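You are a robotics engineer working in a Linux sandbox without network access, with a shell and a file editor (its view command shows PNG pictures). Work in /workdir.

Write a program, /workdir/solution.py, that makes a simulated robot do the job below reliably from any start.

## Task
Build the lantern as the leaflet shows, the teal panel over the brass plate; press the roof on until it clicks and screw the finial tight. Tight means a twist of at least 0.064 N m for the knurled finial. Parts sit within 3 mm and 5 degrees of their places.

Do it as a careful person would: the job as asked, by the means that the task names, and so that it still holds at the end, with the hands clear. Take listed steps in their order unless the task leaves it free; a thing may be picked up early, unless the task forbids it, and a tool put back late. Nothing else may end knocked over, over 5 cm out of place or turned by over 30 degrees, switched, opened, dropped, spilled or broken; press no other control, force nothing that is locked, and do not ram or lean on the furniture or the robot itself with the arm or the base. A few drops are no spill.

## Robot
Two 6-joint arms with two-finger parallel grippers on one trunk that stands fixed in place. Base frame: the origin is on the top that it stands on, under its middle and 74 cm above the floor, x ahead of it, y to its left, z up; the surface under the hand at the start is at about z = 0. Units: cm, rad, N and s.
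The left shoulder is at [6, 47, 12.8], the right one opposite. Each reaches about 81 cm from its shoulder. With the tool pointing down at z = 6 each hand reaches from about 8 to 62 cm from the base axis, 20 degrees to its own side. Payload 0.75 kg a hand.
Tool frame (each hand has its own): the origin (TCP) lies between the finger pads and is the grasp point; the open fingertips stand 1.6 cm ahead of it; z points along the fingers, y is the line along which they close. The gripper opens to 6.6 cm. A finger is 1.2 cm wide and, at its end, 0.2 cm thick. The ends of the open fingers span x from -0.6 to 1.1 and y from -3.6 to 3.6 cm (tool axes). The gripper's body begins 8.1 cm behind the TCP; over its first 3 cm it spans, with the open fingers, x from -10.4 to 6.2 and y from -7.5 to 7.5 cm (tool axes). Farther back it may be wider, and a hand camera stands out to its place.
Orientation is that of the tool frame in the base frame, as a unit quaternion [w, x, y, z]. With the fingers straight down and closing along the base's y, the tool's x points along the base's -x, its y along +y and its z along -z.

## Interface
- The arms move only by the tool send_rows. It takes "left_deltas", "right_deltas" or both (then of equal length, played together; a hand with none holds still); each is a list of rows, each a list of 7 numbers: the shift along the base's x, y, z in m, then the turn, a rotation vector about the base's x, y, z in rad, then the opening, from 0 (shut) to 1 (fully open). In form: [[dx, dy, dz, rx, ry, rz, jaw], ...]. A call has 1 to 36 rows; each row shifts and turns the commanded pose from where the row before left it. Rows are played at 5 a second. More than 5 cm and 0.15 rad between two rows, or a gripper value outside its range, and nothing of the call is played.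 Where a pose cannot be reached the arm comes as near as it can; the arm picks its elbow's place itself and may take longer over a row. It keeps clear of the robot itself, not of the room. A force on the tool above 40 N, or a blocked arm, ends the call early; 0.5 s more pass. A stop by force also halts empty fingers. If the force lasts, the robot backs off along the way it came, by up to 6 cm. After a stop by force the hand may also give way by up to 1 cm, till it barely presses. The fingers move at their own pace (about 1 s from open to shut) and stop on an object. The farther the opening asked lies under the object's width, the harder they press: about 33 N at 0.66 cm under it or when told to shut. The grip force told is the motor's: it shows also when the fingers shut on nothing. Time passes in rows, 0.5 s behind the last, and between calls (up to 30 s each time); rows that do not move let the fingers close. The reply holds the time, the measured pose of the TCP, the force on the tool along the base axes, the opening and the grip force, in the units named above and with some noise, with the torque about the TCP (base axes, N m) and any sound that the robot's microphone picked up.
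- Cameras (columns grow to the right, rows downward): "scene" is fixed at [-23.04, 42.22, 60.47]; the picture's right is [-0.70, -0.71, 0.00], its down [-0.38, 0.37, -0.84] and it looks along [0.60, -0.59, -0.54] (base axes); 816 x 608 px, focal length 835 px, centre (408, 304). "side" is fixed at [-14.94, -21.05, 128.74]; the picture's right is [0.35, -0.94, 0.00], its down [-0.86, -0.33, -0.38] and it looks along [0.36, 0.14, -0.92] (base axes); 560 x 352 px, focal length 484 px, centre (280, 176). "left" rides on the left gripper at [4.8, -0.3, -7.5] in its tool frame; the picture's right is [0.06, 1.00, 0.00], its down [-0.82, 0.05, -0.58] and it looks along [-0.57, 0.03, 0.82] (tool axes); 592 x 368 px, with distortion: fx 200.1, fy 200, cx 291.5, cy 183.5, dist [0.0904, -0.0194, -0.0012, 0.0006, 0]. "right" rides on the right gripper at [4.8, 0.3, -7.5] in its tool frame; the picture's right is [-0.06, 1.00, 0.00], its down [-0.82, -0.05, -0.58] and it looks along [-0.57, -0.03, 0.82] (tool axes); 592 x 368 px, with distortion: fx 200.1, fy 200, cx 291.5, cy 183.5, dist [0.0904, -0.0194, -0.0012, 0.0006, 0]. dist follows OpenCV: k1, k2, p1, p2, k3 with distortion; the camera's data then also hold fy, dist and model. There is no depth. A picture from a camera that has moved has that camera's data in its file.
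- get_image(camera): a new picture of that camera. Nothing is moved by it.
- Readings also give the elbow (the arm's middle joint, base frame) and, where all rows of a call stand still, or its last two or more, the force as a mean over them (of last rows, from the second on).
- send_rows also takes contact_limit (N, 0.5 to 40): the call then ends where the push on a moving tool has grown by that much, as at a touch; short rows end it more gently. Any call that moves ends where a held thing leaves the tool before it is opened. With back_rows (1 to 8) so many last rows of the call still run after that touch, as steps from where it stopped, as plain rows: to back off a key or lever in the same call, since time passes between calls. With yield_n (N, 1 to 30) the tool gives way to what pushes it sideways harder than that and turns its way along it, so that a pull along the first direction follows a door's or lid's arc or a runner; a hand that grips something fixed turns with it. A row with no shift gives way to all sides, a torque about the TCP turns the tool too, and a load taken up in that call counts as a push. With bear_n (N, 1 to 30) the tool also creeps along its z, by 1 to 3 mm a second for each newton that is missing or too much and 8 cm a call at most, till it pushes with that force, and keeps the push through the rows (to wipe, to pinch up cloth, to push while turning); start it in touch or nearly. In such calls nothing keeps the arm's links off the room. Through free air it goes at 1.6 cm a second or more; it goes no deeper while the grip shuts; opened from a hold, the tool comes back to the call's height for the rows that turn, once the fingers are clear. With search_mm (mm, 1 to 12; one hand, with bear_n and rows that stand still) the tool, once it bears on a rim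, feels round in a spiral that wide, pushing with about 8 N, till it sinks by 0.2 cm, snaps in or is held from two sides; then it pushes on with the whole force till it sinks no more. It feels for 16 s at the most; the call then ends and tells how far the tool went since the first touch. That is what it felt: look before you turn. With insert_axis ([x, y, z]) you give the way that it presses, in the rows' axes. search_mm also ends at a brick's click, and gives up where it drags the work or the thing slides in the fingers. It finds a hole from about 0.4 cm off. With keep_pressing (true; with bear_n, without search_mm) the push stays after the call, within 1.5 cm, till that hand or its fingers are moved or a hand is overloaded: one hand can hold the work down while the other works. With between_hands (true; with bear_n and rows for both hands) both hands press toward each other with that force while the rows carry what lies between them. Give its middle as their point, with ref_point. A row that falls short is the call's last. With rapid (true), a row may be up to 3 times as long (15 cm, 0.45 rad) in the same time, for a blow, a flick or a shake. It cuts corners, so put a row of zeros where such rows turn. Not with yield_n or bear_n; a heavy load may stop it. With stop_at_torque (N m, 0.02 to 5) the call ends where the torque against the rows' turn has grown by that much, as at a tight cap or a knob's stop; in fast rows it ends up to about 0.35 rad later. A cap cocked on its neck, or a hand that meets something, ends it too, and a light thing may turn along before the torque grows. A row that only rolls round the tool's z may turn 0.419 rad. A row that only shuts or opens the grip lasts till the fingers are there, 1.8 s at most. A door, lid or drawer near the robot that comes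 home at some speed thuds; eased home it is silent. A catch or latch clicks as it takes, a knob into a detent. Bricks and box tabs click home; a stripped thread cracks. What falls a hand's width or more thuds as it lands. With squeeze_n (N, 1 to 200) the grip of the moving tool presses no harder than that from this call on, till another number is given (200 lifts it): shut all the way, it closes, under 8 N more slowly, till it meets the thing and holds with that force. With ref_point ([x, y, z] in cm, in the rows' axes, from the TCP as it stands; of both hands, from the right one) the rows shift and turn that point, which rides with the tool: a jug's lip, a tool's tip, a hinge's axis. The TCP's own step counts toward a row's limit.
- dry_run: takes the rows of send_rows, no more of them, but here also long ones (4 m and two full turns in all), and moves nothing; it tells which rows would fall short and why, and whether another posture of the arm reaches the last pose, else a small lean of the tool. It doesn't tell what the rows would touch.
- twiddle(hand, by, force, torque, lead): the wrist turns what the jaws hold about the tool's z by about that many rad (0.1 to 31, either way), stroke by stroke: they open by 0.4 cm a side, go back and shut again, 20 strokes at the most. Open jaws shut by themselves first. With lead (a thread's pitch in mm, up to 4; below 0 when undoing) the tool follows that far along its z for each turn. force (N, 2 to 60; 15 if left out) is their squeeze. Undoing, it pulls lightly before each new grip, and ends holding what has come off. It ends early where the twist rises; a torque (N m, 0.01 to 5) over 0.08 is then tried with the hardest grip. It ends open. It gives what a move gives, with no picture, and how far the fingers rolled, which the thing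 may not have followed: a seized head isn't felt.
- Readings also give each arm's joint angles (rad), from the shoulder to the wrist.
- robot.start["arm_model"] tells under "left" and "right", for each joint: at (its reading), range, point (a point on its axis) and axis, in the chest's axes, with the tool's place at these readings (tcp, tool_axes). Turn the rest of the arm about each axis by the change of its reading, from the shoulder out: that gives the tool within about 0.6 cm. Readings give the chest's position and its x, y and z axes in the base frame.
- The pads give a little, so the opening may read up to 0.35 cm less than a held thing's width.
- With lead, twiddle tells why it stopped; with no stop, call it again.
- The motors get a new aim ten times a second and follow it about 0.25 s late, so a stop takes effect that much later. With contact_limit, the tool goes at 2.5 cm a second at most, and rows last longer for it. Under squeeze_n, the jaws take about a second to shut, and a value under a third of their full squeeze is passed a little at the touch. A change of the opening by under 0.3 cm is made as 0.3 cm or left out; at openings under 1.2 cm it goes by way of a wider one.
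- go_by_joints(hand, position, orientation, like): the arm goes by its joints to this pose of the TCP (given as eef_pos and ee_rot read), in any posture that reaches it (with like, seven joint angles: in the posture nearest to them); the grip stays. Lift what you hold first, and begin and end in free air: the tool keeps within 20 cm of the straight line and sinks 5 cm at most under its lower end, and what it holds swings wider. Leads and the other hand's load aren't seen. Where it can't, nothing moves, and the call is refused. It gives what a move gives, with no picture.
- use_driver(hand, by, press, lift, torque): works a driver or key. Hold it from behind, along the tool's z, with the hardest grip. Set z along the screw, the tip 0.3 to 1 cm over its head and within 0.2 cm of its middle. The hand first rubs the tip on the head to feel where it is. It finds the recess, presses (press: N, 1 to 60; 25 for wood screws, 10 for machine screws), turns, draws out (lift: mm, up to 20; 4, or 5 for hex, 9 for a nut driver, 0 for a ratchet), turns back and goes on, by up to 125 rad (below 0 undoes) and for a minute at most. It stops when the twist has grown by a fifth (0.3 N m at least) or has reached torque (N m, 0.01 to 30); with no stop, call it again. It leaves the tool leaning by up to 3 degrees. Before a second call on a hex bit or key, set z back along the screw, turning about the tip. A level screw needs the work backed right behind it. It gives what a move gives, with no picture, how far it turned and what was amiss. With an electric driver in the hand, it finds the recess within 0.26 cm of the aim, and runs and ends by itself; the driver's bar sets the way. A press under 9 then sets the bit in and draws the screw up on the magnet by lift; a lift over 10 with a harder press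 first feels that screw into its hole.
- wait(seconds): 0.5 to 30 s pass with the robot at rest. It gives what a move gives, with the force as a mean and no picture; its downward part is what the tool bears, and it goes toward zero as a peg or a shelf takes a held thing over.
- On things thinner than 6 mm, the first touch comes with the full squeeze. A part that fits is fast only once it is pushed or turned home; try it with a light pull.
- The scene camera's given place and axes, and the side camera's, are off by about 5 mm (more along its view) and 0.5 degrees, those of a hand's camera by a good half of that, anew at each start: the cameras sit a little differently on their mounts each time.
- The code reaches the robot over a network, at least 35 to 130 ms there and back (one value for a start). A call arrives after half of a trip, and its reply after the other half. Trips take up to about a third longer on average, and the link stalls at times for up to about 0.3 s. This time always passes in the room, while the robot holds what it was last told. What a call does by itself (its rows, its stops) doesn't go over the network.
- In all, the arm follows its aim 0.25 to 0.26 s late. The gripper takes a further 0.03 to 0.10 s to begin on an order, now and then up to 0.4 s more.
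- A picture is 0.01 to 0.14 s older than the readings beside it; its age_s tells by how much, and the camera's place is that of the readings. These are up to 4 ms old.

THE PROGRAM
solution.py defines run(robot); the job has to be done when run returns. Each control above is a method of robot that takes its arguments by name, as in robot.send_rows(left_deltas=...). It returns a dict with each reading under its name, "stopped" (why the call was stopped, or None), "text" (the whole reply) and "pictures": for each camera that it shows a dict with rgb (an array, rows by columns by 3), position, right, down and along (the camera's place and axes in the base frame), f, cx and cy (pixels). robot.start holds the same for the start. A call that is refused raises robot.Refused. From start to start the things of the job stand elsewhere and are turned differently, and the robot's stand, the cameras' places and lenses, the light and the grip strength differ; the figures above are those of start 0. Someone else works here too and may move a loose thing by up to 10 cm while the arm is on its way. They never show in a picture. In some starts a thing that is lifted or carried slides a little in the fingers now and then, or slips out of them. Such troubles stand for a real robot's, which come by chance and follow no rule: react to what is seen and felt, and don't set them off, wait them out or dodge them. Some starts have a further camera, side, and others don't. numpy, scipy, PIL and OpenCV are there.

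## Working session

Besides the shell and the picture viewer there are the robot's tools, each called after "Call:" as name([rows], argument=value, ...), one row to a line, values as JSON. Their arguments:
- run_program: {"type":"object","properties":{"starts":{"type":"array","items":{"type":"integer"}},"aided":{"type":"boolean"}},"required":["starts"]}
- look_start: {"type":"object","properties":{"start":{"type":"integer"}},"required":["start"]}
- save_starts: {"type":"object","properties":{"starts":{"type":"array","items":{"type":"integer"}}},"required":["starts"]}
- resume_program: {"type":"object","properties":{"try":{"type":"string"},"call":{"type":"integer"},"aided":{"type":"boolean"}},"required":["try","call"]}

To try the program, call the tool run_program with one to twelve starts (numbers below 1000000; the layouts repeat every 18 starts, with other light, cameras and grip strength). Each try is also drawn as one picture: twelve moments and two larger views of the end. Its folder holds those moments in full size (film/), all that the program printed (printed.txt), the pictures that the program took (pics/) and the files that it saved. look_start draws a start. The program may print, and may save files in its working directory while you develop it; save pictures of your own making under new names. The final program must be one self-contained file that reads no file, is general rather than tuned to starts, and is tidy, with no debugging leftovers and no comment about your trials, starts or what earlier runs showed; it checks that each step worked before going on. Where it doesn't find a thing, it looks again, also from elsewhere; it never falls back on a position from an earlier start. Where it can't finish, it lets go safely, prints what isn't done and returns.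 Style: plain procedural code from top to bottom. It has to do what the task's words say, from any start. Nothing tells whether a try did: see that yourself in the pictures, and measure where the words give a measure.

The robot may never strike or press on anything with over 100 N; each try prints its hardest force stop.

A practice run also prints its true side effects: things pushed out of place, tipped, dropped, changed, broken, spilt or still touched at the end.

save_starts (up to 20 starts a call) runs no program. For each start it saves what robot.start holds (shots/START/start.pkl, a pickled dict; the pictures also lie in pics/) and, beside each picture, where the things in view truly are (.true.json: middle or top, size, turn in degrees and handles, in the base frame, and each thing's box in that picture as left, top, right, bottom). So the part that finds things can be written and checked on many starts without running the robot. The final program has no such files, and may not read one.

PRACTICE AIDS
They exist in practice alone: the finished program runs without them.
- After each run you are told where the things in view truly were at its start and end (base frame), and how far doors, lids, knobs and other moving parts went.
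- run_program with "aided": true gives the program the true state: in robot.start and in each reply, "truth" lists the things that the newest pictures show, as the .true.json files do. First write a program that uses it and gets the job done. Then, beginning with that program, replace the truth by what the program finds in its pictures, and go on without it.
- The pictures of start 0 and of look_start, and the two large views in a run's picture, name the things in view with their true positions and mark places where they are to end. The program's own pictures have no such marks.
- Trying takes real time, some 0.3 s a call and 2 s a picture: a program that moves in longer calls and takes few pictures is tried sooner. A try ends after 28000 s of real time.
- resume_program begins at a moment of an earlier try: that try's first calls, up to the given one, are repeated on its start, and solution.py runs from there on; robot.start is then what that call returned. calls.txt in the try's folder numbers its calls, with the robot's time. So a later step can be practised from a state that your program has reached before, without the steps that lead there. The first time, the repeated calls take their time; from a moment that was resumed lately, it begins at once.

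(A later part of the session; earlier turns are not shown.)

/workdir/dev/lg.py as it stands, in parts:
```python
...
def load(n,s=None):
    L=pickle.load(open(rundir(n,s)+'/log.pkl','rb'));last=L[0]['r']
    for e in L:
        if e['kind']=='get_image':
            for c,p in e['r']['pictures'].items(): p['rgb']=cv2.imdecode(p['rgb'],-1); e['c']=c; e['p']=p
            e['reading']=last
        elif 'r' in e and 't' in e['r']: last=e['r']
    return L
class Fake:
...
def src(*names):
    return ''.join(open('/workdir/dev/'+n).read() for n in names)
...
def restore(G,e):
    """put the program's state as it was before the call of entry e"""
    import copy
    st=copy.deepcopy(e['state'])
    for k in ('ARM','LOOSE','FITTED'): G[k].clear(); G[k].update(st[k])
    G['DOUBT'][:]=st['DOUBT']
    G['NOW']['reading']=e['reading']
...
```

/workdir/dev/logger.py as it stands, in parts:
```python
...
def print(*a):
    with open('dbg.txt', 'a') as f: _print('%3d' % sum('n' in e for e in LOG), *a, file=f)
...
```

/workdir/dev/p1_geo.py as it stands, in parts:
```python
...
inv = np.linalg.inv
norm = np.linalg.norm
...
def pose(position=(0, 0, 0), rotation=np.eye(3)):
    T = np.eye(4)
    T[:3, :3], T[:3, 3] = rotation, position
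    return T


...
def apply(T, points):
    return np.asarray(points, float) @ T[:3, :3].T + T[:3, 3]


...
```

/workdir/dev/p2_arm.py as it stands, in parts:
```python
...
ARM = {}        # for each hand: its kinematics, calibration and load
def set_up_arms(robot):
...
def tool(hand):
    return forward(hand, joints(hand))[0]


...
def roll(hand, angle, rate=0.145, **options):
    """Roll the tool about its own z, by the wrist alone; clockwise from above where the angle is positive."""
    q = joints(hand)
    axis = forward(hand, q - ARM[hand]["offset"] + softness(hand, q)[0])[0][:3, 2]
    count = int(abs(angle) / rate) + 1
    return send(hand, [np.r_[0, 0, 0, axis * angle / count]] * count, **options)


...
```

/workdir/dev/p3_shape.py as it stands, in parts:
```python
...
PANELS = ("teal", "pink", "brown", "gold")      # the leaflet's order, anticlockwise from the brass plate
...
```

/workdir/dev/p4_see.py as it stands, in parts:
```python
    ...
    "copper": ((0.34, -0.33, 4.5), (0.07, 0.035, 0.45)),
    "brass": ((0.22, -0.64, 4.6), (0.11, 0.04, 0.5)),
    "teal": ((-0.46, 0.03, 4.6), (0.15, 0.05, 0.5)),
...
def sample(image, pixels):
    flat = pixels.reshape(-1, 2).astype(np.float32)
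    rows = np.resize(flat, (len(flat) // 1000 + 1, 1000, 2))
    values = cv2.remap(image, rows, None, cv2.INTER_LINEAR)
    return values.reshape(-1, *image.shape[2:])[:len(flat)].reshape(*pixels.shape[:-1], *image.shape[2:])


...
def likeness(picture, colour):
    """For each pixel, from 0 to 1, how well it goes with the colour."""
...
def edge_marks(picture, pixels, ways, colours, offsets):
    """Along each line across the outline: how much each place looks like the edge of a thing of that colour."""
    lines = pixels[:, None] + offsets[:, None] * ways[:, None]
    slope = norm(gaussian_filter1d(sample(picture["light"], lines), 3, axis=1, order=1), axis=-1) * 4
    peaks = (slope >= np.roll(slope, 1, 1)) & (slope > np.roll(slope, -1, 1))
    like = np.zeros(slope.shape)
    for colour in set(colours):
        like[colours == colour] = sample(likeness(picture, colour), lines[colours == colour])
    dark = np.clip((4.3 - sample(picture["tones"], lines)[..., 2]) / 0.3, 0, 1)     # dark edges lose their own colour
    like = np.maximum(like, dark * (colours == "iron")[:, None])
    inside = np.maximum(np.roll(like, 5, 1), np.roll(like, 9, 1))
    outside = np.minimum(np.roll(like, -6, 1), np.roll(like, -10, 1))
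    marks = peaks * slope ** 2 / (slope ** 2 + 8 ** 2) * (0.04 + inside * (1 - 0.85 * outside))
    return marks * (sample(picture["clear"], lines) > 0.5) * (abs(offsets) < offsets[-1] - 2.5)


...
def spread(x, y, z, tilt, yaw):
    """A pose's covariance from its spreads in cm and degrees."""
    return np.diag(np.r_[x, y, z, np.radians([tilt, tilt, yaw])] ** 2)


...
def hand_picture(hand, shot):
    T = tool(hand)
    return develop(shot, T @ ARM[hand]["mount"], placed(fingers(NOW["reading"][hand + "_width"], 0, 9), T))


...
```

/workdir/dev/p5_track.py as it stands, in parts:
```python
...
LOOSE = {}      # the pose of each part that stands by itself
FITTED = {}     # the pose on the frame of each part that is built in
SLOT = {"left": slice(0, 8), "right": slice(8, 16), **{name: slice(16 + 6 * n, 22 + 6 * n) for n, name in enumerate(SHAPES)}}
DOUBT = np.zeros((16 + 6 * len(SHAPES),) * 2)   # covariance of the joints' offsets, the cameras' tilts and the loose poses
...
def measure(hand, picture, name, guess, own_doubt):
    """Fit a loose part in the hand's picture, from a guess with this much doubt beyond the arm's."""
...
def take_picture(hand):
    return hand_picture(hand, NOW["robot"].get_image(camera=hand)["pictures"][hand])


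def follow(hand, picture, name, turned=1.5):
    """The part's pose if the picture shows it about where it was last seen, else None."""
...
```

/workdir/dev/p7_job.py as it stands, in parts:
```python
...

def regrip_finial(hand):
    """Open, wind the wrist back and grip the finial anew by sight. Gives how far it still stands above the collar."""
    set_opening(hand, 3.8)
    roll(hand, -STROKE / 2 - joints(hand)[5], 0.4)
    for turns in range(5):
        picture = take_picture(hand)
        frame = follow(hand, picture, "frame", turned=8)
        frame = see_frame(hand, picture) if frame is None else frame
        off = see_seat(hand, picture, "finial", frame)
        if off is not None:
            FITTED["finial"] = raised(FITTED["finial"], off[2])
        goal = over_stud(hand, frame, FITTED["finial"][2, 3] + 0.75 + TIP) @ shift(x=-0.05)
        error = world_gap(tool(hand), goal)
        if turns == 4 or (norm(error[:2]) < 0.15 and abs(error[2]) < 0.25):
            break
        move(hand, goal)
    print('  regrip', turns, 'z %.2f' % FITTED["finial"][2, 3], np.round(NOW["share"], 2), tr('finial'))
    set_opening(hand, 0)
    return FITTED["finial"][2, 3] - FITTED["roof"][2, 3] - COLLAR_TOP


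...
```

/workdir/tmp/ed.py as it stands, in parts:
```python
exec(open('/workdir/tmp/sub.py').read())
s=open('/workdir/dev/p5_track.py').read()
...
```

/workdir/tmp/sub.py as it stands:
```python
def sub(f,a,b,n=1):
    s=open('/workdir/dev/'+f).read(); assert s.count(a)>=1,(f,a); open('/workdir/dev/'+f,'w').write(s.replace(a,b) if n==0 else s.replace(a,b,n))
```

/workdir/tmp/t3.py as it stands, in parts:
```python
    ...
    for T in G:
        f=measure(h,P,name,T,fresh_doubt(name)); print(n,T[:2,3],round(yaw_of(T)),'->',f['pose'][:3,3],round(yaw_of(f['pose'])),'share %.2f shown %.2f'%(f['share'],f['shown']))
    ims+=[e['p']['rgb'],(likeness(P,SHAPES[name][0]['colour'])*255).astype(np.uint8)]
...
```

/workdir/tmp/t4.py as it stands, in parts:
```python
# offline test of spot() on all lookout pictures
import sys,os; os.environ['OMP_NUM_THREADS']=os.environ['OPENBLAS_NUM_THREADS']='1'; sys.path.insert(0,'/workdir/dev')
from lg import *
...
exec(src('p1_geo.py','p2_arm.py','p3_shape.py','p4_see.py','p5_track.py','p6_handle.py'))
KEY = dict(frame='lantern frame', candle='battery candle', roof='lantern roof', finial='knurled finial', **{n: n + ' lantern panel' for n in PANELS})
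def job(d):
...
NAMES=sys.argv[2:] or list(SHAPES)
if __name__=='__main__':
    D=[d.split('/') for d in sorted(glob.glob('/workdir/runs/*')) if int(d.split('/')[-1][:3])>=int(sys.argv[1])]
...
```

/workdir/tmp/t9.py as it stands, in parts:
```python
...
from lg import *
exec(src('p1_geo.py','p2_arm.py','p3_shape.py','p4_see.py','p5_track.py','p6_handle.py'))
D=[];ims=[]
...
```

View /workdir/tmp/a.png

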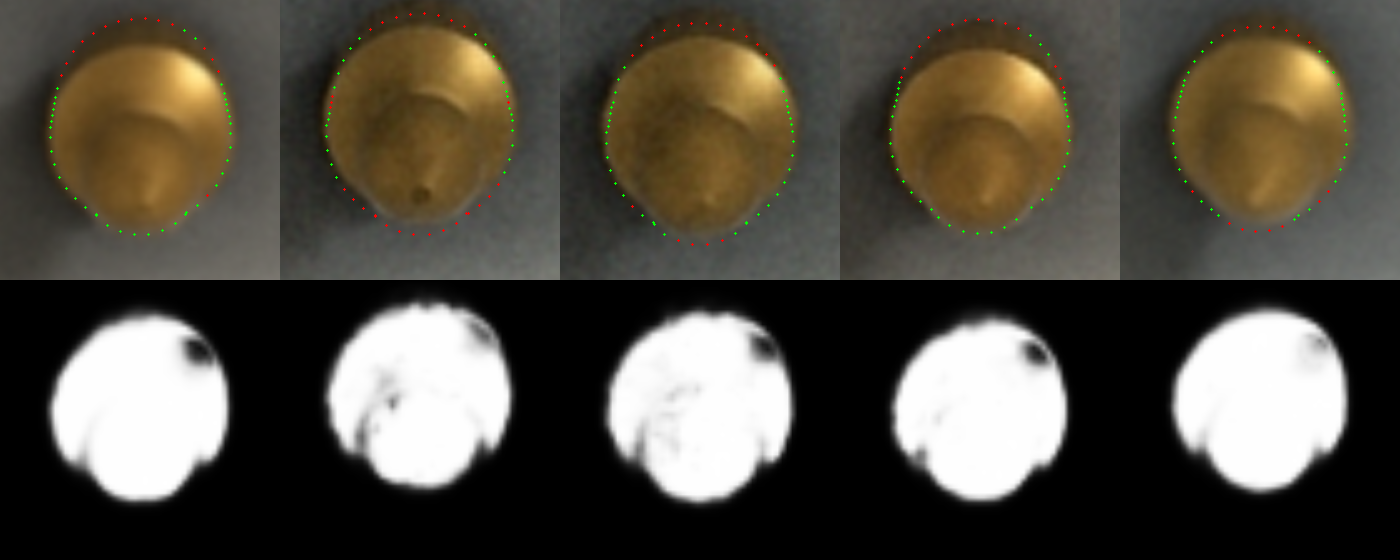

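```bash
cd /workdir && cat > tmp/t10.py <<'E'
import sys; sys.path.insert(0,'/workdir/dev')
from lg import *
exec(src('p1_geo.py','p2_arm.py'))
for s in (11,16):
    L=load(29,s); last=L[0]['r']; D={'left':[],'right':[]}
    for e in L[1:]:
        if e['kind']=='send_rows': last=e['r']
        elif e['kind']=='get_image':
            h=e['c']; w,x,y,z=last[h+'_ee_rot']; T=pose(last[h+'_eef_pos'],Rotation.from_quat([x,y,z,w]).as_matrix())
            D[h].append(apply(inv(T),e['p']['position'])); p=e['p']
    for h in D: print(s,h,np.mean(D[h],0),np.std(D[h],0).round(3)*10)
print({k:v for k,v in p.items() if k!='rgb'})
E
python tmp/t10.py
cat > tmp/t11.py <<'E'
# replay follow() on all line_up / hover / regrip pictures of a run: share statistics and pose changes
import sys,os; os.environ['OMP_NUM_THREADS']=os.environ['OPENBLAS_NUM_THREADS']='1'; sys.path.insert(0,'/workdir/dev')
from lg import *
from multiprocessing import Pool
exec(src('p1_geo.py','p2_arm.py','p3_shape.py','p4_see.py','p5_track.py','p6_handle.py'))
KEY = dict(frame='lantern frame', candle='battery candle', roof='lantern roof', finial='knurled finial', **{n: n + ' lantern panel' for n in PANELS})
def job(a):
    cv2.setNumThreads(1); run,s=a
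    L=load(run,s); set_up_arms(Fake(L[0]['r'])); out=[]
    for e in L:
        if e['kind']!='get_image' or not {'line_up','hover','regrip_finial'}&set(e['where']): continue
        restore(globals(),e); h=e['c']; P=hand_picture(h,e['p'])
        if 'line_up' in e['where']: name=min(LOOSE,key=lambda n:norm((LOOSE[n]-tool(h))[:2,3])) if not any(n in PANELS and norm((LOOSE[n]-tool(h))[:2,3])<5 for n in LOOSE) else next(n for n in PANELS if n not in FITTED)
        else: name='frame'
        if name not in LOOSE: continue
        f=measure(h,P,name,LOOSE[name],DOUBT[SLOT[name],SLOT[name]]+spread(.25,.25,0,0,8 if 'regrip_finial' in e['where'] else 1.5))
        kind=name+('/'+(ARM[h]['load'] or 'regrip')).replace('teal','P').replace('pink','P').replace('brown','P').replace('gold','P') if 'line_up' not in e['where'] else name
        out.append((kind,f['share'],f['shown'],f['pose'],(run,s,e['n'])))
    return out
if __name__=='__main__':
    A=[(int(r),int(d.split('start')[1])) for r in sys.argv[2:] for d in sorted(glob.glob('/workdir/runs/%03d*'%int(r)))]
    R=sum(Pool().map(job,A,1),[]); old={}
    if sys.argv[1]=='save': pickle.dump(R,open('/workdir/tmp/t11.pkl','wb'))
    else: old={r[4]:r[3] for r in pickle.load(open('/workdir/tmp/t11.pkl','rb'))}
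    for k in sorted({r[0] for r in R}):
        X=[r for r in R if r[0]==k]; d=[norm((r[3]-old[r[4]])[:2,3]) for r in X if r[4] in old] or [0]
        print('%-14s'%k,len(X),'share',np.percentile([r[1] for r in X],[0,5,25,50]),'shown %.2f'%min(r[2] for r in X),'moved',np.percentile(d,[50,95]),min(X,key=lambda r:r[1])[4])
E
python tmp/t11.py save 29
python - <<'E'
exec(open('/workdir/tmp/sub.py').read())
sub('p4_see.py','''    slope = norm(gaussian_filter1d(sample(picture["light"], lines), 3, axis=1, order=1), axis=-1) * 4
''','''    light = sample(picture["light"], lines)
    slope = norm(gaussian_filter1d(light, 3, axis=1, order=1), axis=-1) * 4
''')
sub('p4_see.py','(slope ** 2 + 8 ** 2)','(slope ** 2 + np.clip(light[..., 0] / 16, 4, 8) ** 2)')
E
python tmp/t11.py cmp 29
```

```text
11 left [ 4.78 -0.25 -7.46] [0.59 0.3  0.15]
11 right [ 4.73  0.28 -7.6 ] [0.82 0.43 0.2 ]
16 left [ 4.72 -0.37 -7.43] [0.57 0.29 0.19]
16 right [ 4.68  0.24 -7.62] [0.34 0.6  0.09]
{'position': array([15.07,  6.59, 18.78]), 'right': array([0.64, 0.77, 0.  ]), 'down': array([ 0.53, -0.45,  0.72]), 'along': array([ 0.56, -0.46, -0.69]), 'f': 200.1, 'cx': 291.5, 'cy': 183.5, 'fy': 200.0, 'dist': array([ 0.09, -0.02, -0.  ,  0.  ,  0.  ]), 'model': 'radial', 'age_s': 0.014}
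brown          18 share [0.9  0.91 0.97 0.98] shown 0.36 moved [0. 0.] (29, 16, 101)
candle         13 share [0.98 0.99 1.   1.  ] shown 1.00 moved [0. 0.] (29, 12, 25)
finial         24 share [0.44 0.49 0.54 0.63] shown 1.00 moved [0. 0.] (29, 12, 271)
frame          14 share [0.87 0.89 0.94 0.95] shown 0.71 moved [0. 0.] (29, 11, 3)
frame/P        140 share [0.76 0.84 0.92 0.93] shown 0.38 moved [0. 0.] (29, 16, 176)
frame/candle   25 share [0.92 0.92 0.93 0.95] shown 0.47 moved [0. 0.] (29, 15, 35)
frame/finial   36 share [0.95 0.98 1.   1.  ] shown 0.63 moved [0. 0.] (29, 15, 229)
frame/regrip   102 share [0.92 0.96 0.99 0.99] shown 0.65 moved [0. 0.] (29, 15, 297)
frame/roof     10 share [0.86 0.89 0.97 0.97] shown 0.45 moved [0. 0.] (29, 15, 194)
gold           13 share [0.94 0.95 0.97 0.99] shown 0.40 moved [0. 0.] (29, 11, 141)
pink           15 share [0.99 1.   1.   1.  ] shown 0.38 moved [0. 0.] (29, 12, 124)
roof           10 share [0.99 0.99 1.   1.  ] shown 0.82 moved [0. 0.] (29, 12, 231)
teal           14 share [0.97 0.98 0.99 1.  ] shown 0.34 moved [0. 0.] (29, 15, 45)
brown          18 share [0.96 0.96 0.98 1.  ] shown 0.36 moved [0.   0.01] (29, 11, 110)
candle         13 share [0.98 0.99 1.   1.  ] shown 1.00 moved [0. 0.] (29, 12, 25)
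finial         24 share [0.46 0.5  0.58 0.64] shown 1.00 moved [0.01 0.06] (29, 12, 271)
frame          14 share [0.89 0.9  0.94 0.96] shown 0.71 moved [0. 0.] (29, 11, 3)
frame/P        140 share [0.76 0.84 0.92 0.94] shown 0.38 moved [0. 0.] (29, 16, 176)
frame/candle   25 share [0.92 0.92 0.93 0.95] shown 0.47 moved [0. 0.] (29, 14, 45)
frame/finial   36 share [0.95 0.99 1.   1.  ] shown 0.63 moved [0. 0.] (29, 15, 229)
frame/regrip   102 share [0.92 0.96 0.99 0.99] shown 0.65 moved [0. 0.] (29, 15, 297)
frame/roof     10 share [0.86 0.9  0.97 0.97] shown 0.45 moved [0. 0.] (29, 15, 194)
gold           13 share [0.97 0.98 0.99 1.  ] shown 0.40 moved [0.   0.01] (29, 14, 153)
pink           15 share [0.99 0.99 1.   1.  ] shown 0.38 moved [0.   0.02] (29, 12, 124)
roof           10 share [0.99 0.99 1.   1.  ] shown 0.82 moved [0. 0.] (29, 12, 231)
teal           14 share [0.97 0.98 0.99 1.  ] shown 0.34 moved [0.   0.01] (29, 15, 45)
```

```bash
cd /workdir && python - <<'E'
exec(open('/workdir/tmp/sub.py').read())
sub('p4_see.py','''    peaks = (slope >= np.roll(slope, 1, 1)) & (slope > np.roll(slope, -1, 1))
    like = np.zeros(slope.shape)
    for colour in set(colours):
        like[colours == colour] = sample(likeness(picture, colour), lines[colours == colour])
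''','''    like = np.zeros(slope.shape)
    for colour in set(colours):
        like[colours == colour] = sample(likeness(picture, colour), lines[colours == colour])
    slope += (colours == "brass")[:, None] * np.maximum(-80 * gaussian_filter1d(like, 3, axis=1, order=1), 0)     # it is as dark as its shadow
    peaks = (slope >= np.roll(slope, 1, 1)) & (slope > np.roll(slope, -1, 1))
''')
E
python tmp/t11.py cmp 29 | grep -E "finial|roof"; python tmp/t9.py
```

```text
finial         24 share [0.54 0.56 0.6  0.65] shown 1.00 moved [0.06 0.2 ] (29, 12, 283)
frame/finial   36 share [0.95 0.99 1.   1.  ] shown 0.63 moved [0. 0.] (29, 15, 229)
frame/roof     10 share [0.86 0.9  0.97 0.97] shown 0.45 moved [0. 0.] (29, 15, 194)
roof           10 share [1. 1. 1. 1.] shown 0.82 moved [0.   0.01] (29, 13, 191)
11 2 0.67 [ 0.1   0.19  0.21 -0.61 -0.53 -0.31  4.03  4.44  4.87]
12 13 0.59 [ 0.12  0.15  0.2  -0.6  -0.44 -0.31  4.    4.37  4.8 ]
13 2 0.56 [ 0.11  0.16  0.2  -0.6  -0.49 -0.3   3.91  4.34  4.75]
14 2 0.66 [ 0.11  0.18  0.2  -0.62 -0.48 -0.3   3.99  4.4   4.82]
15 5 0.62 [ 0.11  0.18  0.21 -0.64 -0.52 -0.26  4.32  4.49  4.97]
[0.04 0.1  0.18 0.22 0.24 0.32]
```

View /workdir/tmp/a.png

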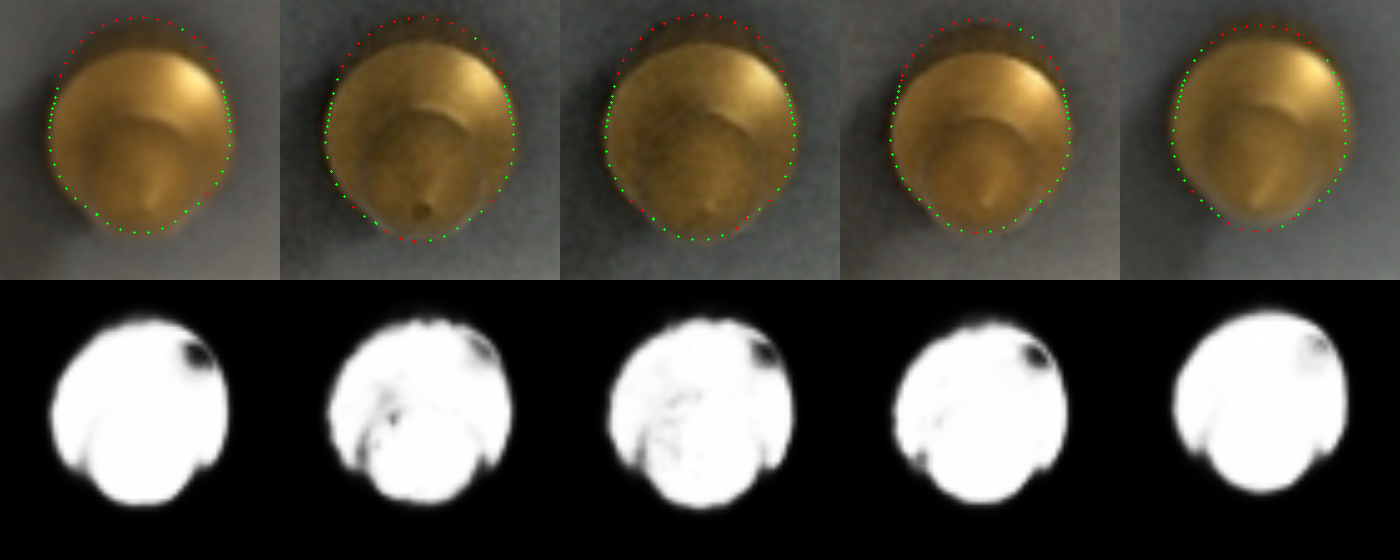

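```bash
cd /workdir && python - <<'E'
exec(open('/workdir/tmp/sub.py').read())
sub('p4_see.py','''    slope += (colours == "brass")[:, None] * np.maximum(-80 * gaussian_filter1d(like, 3, axis=1, order=1), 0)     # it is as dark as its shadow
''','')
sub('p4_see.py','((0.22, -0.64, 4.6), (0.11, 0.04, 0.5))','((0.19, -0.54, 4.45), (0.15, 0.04, 0.6))')
E
python tmp/t11.py cmp 29 | grep -E "finial|roof"; python tmp/t9.py; python tmp/t4.py 27 finial
```

```text
finial         24 share [0.82 0.84 0.85 0.86] shown 1.00 moved [0.12 0.26] (29, 15, 214)
frame/finial   36 share [0.95 0.99 1.   1.  ] shown 0.63 moved [0. 0.] (29, 15, 229)
frame/roof     10 share [0.86 0.9  0.97 0.97] shown 0.45 moved [0. 0.] (29, 15, 194)
roof           10 share [0.99 0.99 1.   1.  ] shown 0.82 moved [0. 0.] (29, 12, 231)
11 2 0.9 [ 0.12  0.18  0.21 -0.61 -0.47 -0.36  4.05  4.46  4.88]
12 13 0.86 [ 0.11  0.16  0.19 -0.59 -0.44 -0.29  3.95  4.36  4.82]
13 2 0.86 [ 0.11  0.16  0.2  -0.59 -0.47 -0.3   3.9   4.35  4.73]
14 2 0.92 [ 0.12  0.17  0.2  -0.61 -0.45 -0.33  4.    4.42  4.79]
15 5 0.85 [ 0.13  0.17  0.21 -0.62 -0.48 -0.35  4.07  4.49  4.86]
[0.04 0.1  0.18 0.22 0.24 0.32]
finial {'ok': 27, 'miss': 1, 'WRONG': 1} wrong [(27, 33, 20)] miss [(27, 22, 14)]
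```

```bash
cd /workdir && for s in 11 13 14 15; do echo "== $s"; sed -n '/left roof/,$p' runs/029_start$s/dbg.txt | grep -v "hover" | sed 's/F\[/[/; s/\[call.*stopped: \(.\{0,50\}\).*/STOP \1/' | awk '/stroke/{printf "%s M%s l%s; ",$3,$5,$11;next} /regrip/{n=$3;printf "r%s ",n;next} /STOP/{printf "STOP ";next} /call/{next} {print}' | cut -c1-330; echo; done; grep -h -E "pressed|attempt [1-9]|lost|frame at" runs/029*/dbg.txt | tr -s ' ' | cut -c1-60 | tr '\n' ';'
```

```text
== 11
201   left roof [-0.03 -0.    0.13] [0.98 0.84] T(0.07 0.07) z9.0 y0 t0 [17.1, 0.4] 134 t0
215 finial attempt 0 off [ 0.01 -0.    0.02] width 2.08
227   lower [0.1  0.01 0.44] T(-0.00 0.28) z14.2 y4 t0 [17.1, 0.4] 134 t0
241   lower [ 0.13 -0.17  0.38] T(0.21 0.22) z14.2 y4 t0 [17.1, 0.4] 134 t0
251   lower [-0.04  0.07  0.06] T(0.00 -0.00) z13.9 y4 t0 [17.1, 0.4] 134 t0
253   first T(0.00 -0.00) z13.8 y-10 t0 [17.1, 0.4] 134 t0
r1 5.00 M0.08 l0.46; r4 4.99 M0.09 l0.41; r1 5.00 M0.05 l0.39; r3 4.99 M0.07 l0.25; r1 4.99 M0.0 l0.20; r3 4.99 M0.01 l0.08; r2 STOP 3.03 M-0.17 l-0.03; r0 STOP 0.07 M-0.06 l-0.05; 

== 13
207   left roof [-0.02  0.01  0.12] [0.99 0.84] T(-0.07 0.07) z9.0 y0 t0 [17.0, -0.5] 134 t0
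215 finial attempt 0 off [ 0.05 -0.    0.1 ] width 2.1
222   lower [ 0.04 -0.02 -0.01] T(0.00 0.00) z13.9 y-3 t0 [16.9, -0.5] 134 t0
224   first T(0.07 -0.07) z13.9 y-16 t1 [16.8, -0.5] 132 t1
r3 4.99 M0.02 l0.54; r2 5.00 M0.08 l0.42; r3 4.99 M0.05 l0.34; r3 4.99 M0.04 l0.27; r4 5.00 M0.06 l0.20; r1 4.99 M0.04 l0.14; r2 STOP 3.31 M0.0 l0.04; r2 STOP 0.14 M0.01 l-0.03; 

== 14
210   left roof [-0.02  0.    0.11] [1.   0.84] T(-0.07 0.07) z9.0 y0 t0 [16.6, 0.0] -134 t0
224 finial attempt 0 off [-0.04 -0.    0.07] width 2.06
236   lower [ 0.08 -0.02  0.5 ] T(0.21 0.07) z14.2 y6 t1 [16.6, 0.0] -134 t0
250   lower [ 0.04 -0.06  0.58] T(0.21 0.07) z14.2 y6 t1 [16.6, 0.0] -134 t0
264   lower [-0.1  -0.07  0.2 ] T(-0.07 0.07) z13.9 y6 t0 [16.6, 0.0] -134 t0
266   first T(-0.07 0.07) z13.8 y-8 t0 [16.6, 0.1] -134 t0
r4 4.99 M0.05 l0.47; r3 4.99 M0.01 l0.43; r1 4.99 M-0.01 l0.34; r1 5.00 M0.07 l0.23; r1 5.00 M0.03 l0.17; r1 5.00 M0.01 l0.08; r3 STOP 3.17 M-0.15 l0.08; r1 STOP 0.06 M-0.06 l-0.05; 

== 15
208   left roof [0.01 0.03 0.15] [0.99 0.8 ] T(0.07 0.07) z9.0 y0 t0 [16.3, 0.4] 133 t0
224 finial attempt 1 off [0.08 0.   0.08] width 2.11
235   lower [-0.05  0.06  0.23] T(-0.06 -0.21) z14.2 y-4 t1 [16.3, 0.4] 133 t0
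237   first T(0.57 -0.12) z14.0 y-19 t8 [16.3, 0.4] 133 t0
r2 4.99 M0.0 l0.69; r3 4.99 M0.06 l0.55; r2 4.99 M0.06 l0.48; r2 5.00 M0.02 l0.36; r3 5.00 M0.03 l0.30; r3 4.99 M-0.01 l0.18; r1 4.99 M0.02 l0.16; r1 STOP 2.74 M-0.06 l0.07; r2 STOP 0.06 M-0.01 l-0.02; 

 8 frame attempt 0 off [ 0.02 -0. -0. ] width 1.36; 15 frame at [16.8 0.14 -0. ] 44.4 True;197 pressed 26 snap; 10 frame attempt 0 off [ 0.03 -0. 0.18] width 1.38; 17 frame at [16.84 -0.01 0.01] 45.4 True;246 pressed 26 snap; 7 frame attempt 0 off [ 0.08 0. -0.12] width 1.36; 15 frame at [16.64 0.06 -0. ] 45.1 True;203 pressed 26 snap; 11 frame attempt 0 off [-0. -0. 0.07] width 1.37; 19 frame at [16.45 0.15 -0.01] 44.7 True;206 pressed 26 snap; 7 frame attempt 0 off [-0.02 -0. 0.04] width 1.37; 14 frame at [16.61 -0.07 -0.01] 44.7 True;204 pressed 26 snap;224 finial attempt 1 off [0.08 0. 0.08] width 2.11; 8 frame attempt 0 off [-0.07 -0. 0.01] width 1.38; 15 frame at [16.5 0.31 -0. ] 44.6 True;
```

```bash
cd /workdir; cat dev/build.sh; wc -l dev/p*.py dev/logger.py; cat dev/p1_geo.py dev/p2_arm.py
```

```text
cd /workdir; cat dev/p[0-9]_*.py $@ dev/logger.py > solution.py; python -m py_compile solution.py
   81 dev/p1_geo.py
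  161 dev/p2_arm.py
   72 dev/p3_shape.py
  184 dev/p4_see.py
  175 dev/p5_track.py
  163 dev/p6_handle.py
  279 dev/p7_job.py
   49 dev/logger.py
 1164 total
import cv2
import numpy as np
from scipy.linalg import block_diag
from scipy.ndimage import gaussian_filter1d
from scipy.spatial import ConvexHull
from scipy.spatial.transform import Rotation

inv = np.linalg.inv
norm = np.linalg.norm


class Trouble(Exception):
    """A step that can't be finished."""


class Slipped(Trouble):
    """The held part has left the fingers."""


# ---------------------------------------------------------------- poses (4 x 4, cm)

def pose(position=(0, 0, 0), rotation=np.eye(3)):
    T = np.eye(4)
    T[:3, :3], T[:3, 3] = rotation, position
    return T


def shift(x=0.0, y=0.0, z=0.0):
    return pose((x, y, z))


def turn(x=0.0, y=0.0, z=0.0):
    """A pure turn by a rotation vector in degrees."""
    return pose(rotation=Rotation.from_rotvec([x, y, z], degrees=True).as_matrix())


def step(d):
    """The pose of a shift d[:3] and a rotation vector d[3:6]."""
    return pose(d[:3], Rotation.from_rotvec(d[3:6]).as_matrix())


def gap(A, B):
    """Shift and rotation vector from A to B, in A's axes."""
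    D = inv(A) @ B
    return np.r_[D[:3, 3], Rotation.from_matrix(D[:3, :3]).as_rotvec()]


def world_gap(A, B):
    """Shift and rotation vector from A to B, in the base's axes."""
    return np.r_[B[:3, 3] - A[:3, 3], Rotation.from_matrix(B[:3, :3] @ A[:3, :3].T).as_rotvec()]


def apply(T, points):
    return np.asarray(points, float) @ T[:3, :3].T + T[:3, 3]


def unit(v):
    return v / np.maximum(norm(v, axis=-1, keepdims=True), 1e-9)


def wrap(angle, period=360.0):
    return (angle + period / 2) % period - period / 2


def yaw_of(T):
    return np.degrees(np.arctan2(T[1, 0], T[0, 0]))


def tilt_of(T):
    return np.degrees(np.arccos(np.clip(T[2, 2], -1, 1)))


def upright(x, y, z, yaw=0.0):
    return shift(x, y, z) @ turn(z=yaw)


def pointing_down(x, y, z, yaw=0.0):
    """A tool pose with the fingers straight down; at yaw 0 its camera looks away from the robot."""
    return upright(x, y, z, yaw) @ turn(y=180)


# ---------------------------------------------------------------- the arms

JOINTS = [0, 1, 3, 4, 5, 6]
SLACK = np.array([2.0, 8.0, 8.0, 2.0, 3.3, 2.3]) / 1000    # how far each joint trails its aim, rad
FULL_OPENING = 6.6
NOW = {}        # the robot and its latest readings
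ARM = {}        # for each hand: its kinematics, calibration and load


def set_up_arms(robot):
    NOW.clear()
    NOW.update(robot=robot, reading=robot.start, heard="")
    chest = pose(robot.start["chest position"], Rotation.from_matrix(np.array(robot.start["chest axes"]).T).as_matrix())
    for hand in ("left", "right"):
        model = robot.start["arm_model"][hand]
        ARM[hand] = dict(
            at=np.array(model["at"])[JOINTS], range=np.array(model["range"])[JOINTS],
            points=apply(chest, np.array(model["point"])[JOINTS]),
            axes=unit(np.array(model["axis"])[JOINTS] @ chest[:3, :3].T),
            tool=chest @ pose(model["tcp"], Rotation.from_matrix(np.array(model["tool_axes"]).T).as_matrix()),
            offset=np.zeros(6), lag=np.zeros(6), opening=FULL_OPENING, load=None)


def forward(hand, q):
    """The tool's pose at the joint angles q, and its Jacobian."""
    arm, T, axes, points = ARM[hand], np.eye(4), [], []
    for axis, point, angle in zip(arm["axes"], arm["points"], q - arm["at"]):
        axes.append(T[:3, :3] @ axis)
        points.append(apply(T, point))
        R = cv2.Rodrigues(axis * angle)[0]
        T = T @ pose(point - R @ point, R)
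    T = T @ arm["tool"]
    return T, np.vstack([np.cross(axes, T[:3, 3] - np.array(points)).T, np.transpose(axes)])


def inverse(hand, goal, q):
    """The joint angles near q that put the tool at goal, or None."""
    q = q.copy()
    for _ in range(40):
        T, jacobian = forward(hand, q)
        error = world_gap(T, goal)
        if abs(error).max() < 1e-4:
            return q
        change = np.linalg.lstsq(jacobian, error, rcond=None)[0]
        q += change * min(1.0, 0.3 / max(abs(change[:5]).max(), 1e-9))
    return None


def joints(hand):
    """The true joint angles: the readings with the offsets that the pictures have shown."""
    return np.array(NOW["reading"][hand + "_joint angles"])[JOINTS] + ARM[hand]["offset"]


def tool(hand):
    return forward(hand, joints(hand))[0]


def posture(hand, goal):
    """The joint angles for goal if it is well within the arm's reach, else None."""
    arm, seed = ARM[hand], joints(hand)
    seed[1:5] = 0.2, 1.2, 0.0, 1.7
    seed[5] += np.sign(arm["axes"][5][2]) * np.radians(wrap(yaw_of(goal) - yaw_of(forward(hand, seed)[0])))
    q = inverse(hand, goal, seed)
    if q is None:
        return None
    q[5] = wrap(q[5], 2 * np.pi)
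    read = q - arm["offset"]
    inside = (read > arm["range"][:, 0] + 0.08).all() and (read < arm["range"][:, 1] - 0.08).all()
    return q if inside and q[2] > 0.3 else None


def send(hand, steps, **options):
    """Play rows of [shift in cm, rotation vector] with the hand's present opening."""
    jaw = min(1.0, ARM[hand]["opening"] / FULL_OPENING)
    rows = [[*(float(v) / 100 for v in s[:3]), *(float(v) for v in s[3:]), jaw] for s in steps]
    for first in range(0, len(rows), 36):
        NOW["reading"] = NOW["robot"].send_rows(**{hand + "_deltas": rows[first:first + 36]}, **options)
        NOW["heard"] += NOW["reading"].get("heard") or ""
        if NOW["reading"]["stopped"]:
            break
    if ARM[hand]["load"] and not holding(hand):
        raise Slipped(f"the {ARM[hand]['load']} slipped out of the fingers")
    return NOW["reading"]["stopped"]


def softness(hand, q):
    """How far each joint's aim has to lie above it to bear the arm, and how far ahead of it to turn it (rad)."""
    levers = forward(hand, q)[1][2] / 50
    return np.array([0, 0.025, 0.009, 0, 0, 0]) * levers, SLACK + np.array([0, 0.011, 0, 0, 0, 0]) * abs(levers)


def move(hand, *goals, pace=3.0, free=True):
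    """Go through the goals in straight lines, at most pace cm a row. Gives the reason of a stop, or None.

    Each joint is aimed ahead by its slack while it turns, and eased back at the end. Where the way isn't free,
    what a joint falls short by is kept as its lag, which the next move takes back.
    """
    arm, path = ARM[hand], [joints(hand)]
    for goal in goals:
        first, last = path[-1], posture(hand, goal)
        if last is None:
            raise Trouble(f"the {hand} arm doesn't reach {np.round(goal[:3, 3], 1)}")
        start = forward(hand, first)[0]
        way = goal[:3, 3] - start[:3, 3]
        angle = max(norm(world_gap(start, goal)[3:]), abs(last[5] - first[5]) - abs(last[0] - first[0]))
        count = int(np.ceil(max(norm(way) / pace, angle / min(0.1, pace / 12), 1)))
        for s in np.arange(1, count + 1) / count:
            q = first + s * (last - first)
            straight = inverse(hand, pose(start[:3, 3] + s * way, forward(hand, q)[0][:3, :3]), q)
            path.append(q if straight is None else straight)
    sag, slack = softness(hand, path[0])
    aims, lead, anchor = [path[0] + sag + arm["lag"]], np.zeros(6), path[0]
    for q in path[1:]:
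        sag, slack = softness(hand, q)
        moving = abs(q - anchor) > 0.0005 + slack / 20
        lead, anchor = np.where(moving, np.sign(q - anchor), lead), np.where(moving, q, anchor)
        if len(aims) == 1:
            aims.append(path[0] + sag + lead * slack)
        aims.append(q + sag + lead * slack)
    aims += [aims[-1], path[-1] + sag]
    poses = [forward(hand, q - arm["offset"])[0] for q in aims]
    steps = []
    for A, B in zip(poses, poses[1:]):
        whole = world_gap(A, B)
        parts = int(max(norm(whole[:3]) / 4.9, norm(whole[3:]) / 0.148)) + 1
        steps += [whole / parts] * parts
    stopped = send(hand, steps)
    arm["lag"] = (path[-1] - joints(hand)) * (not stopped)
    if free:
        arm["lag"] = np.where(abs(joints(hand) - path[0]) > 0.0025, 0, np.clip(arm["lag"], -slack, slack))
    return stopped


def settle(hand, goal, within=0.08, tries=4, pace=3.0):
    """Go to goal and correct what the readings show to be left."""
    for _ in range(tries):
        stopped = move(hand, goal, pace=pace)
        error = world_gap(tool(hand), goal)
        if stopped or (norm(error[:2]) < within and abs(error[2]) < 2 * within and norm(error[3:]) < within / 10):
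            break
    return stopped


def set_opening(hand, opening, squeeze=200):
    ARM[hand]["opening"] = opening
    send(hand, [np.zeros(6)] * 2, squeeze_n=squeeze)


def roll(hand, angle, rate=0.145, **options):
    """Roll the tool about its own z, by the wrist alone; clockwise from above where the angle is positive."""
    q = joints(hand)
    axis = forward(hand, q - ARM[hand]["offset"] + softness(hand, q)[0])[0][:3, 2]
    count = int(abs(angle) / rate) + 1
    return send(hand, [np.r_[0, 0, 0, axis * angle / count]] * count, **options)


def ease_off(hand, force):
    """Take back the depth to which the aim has crept in bearing down with this force."""
    send(hand, [np.r_[0, 0, 0.2 + 0.04 * force, 0, 0, 0]] * 2)
```

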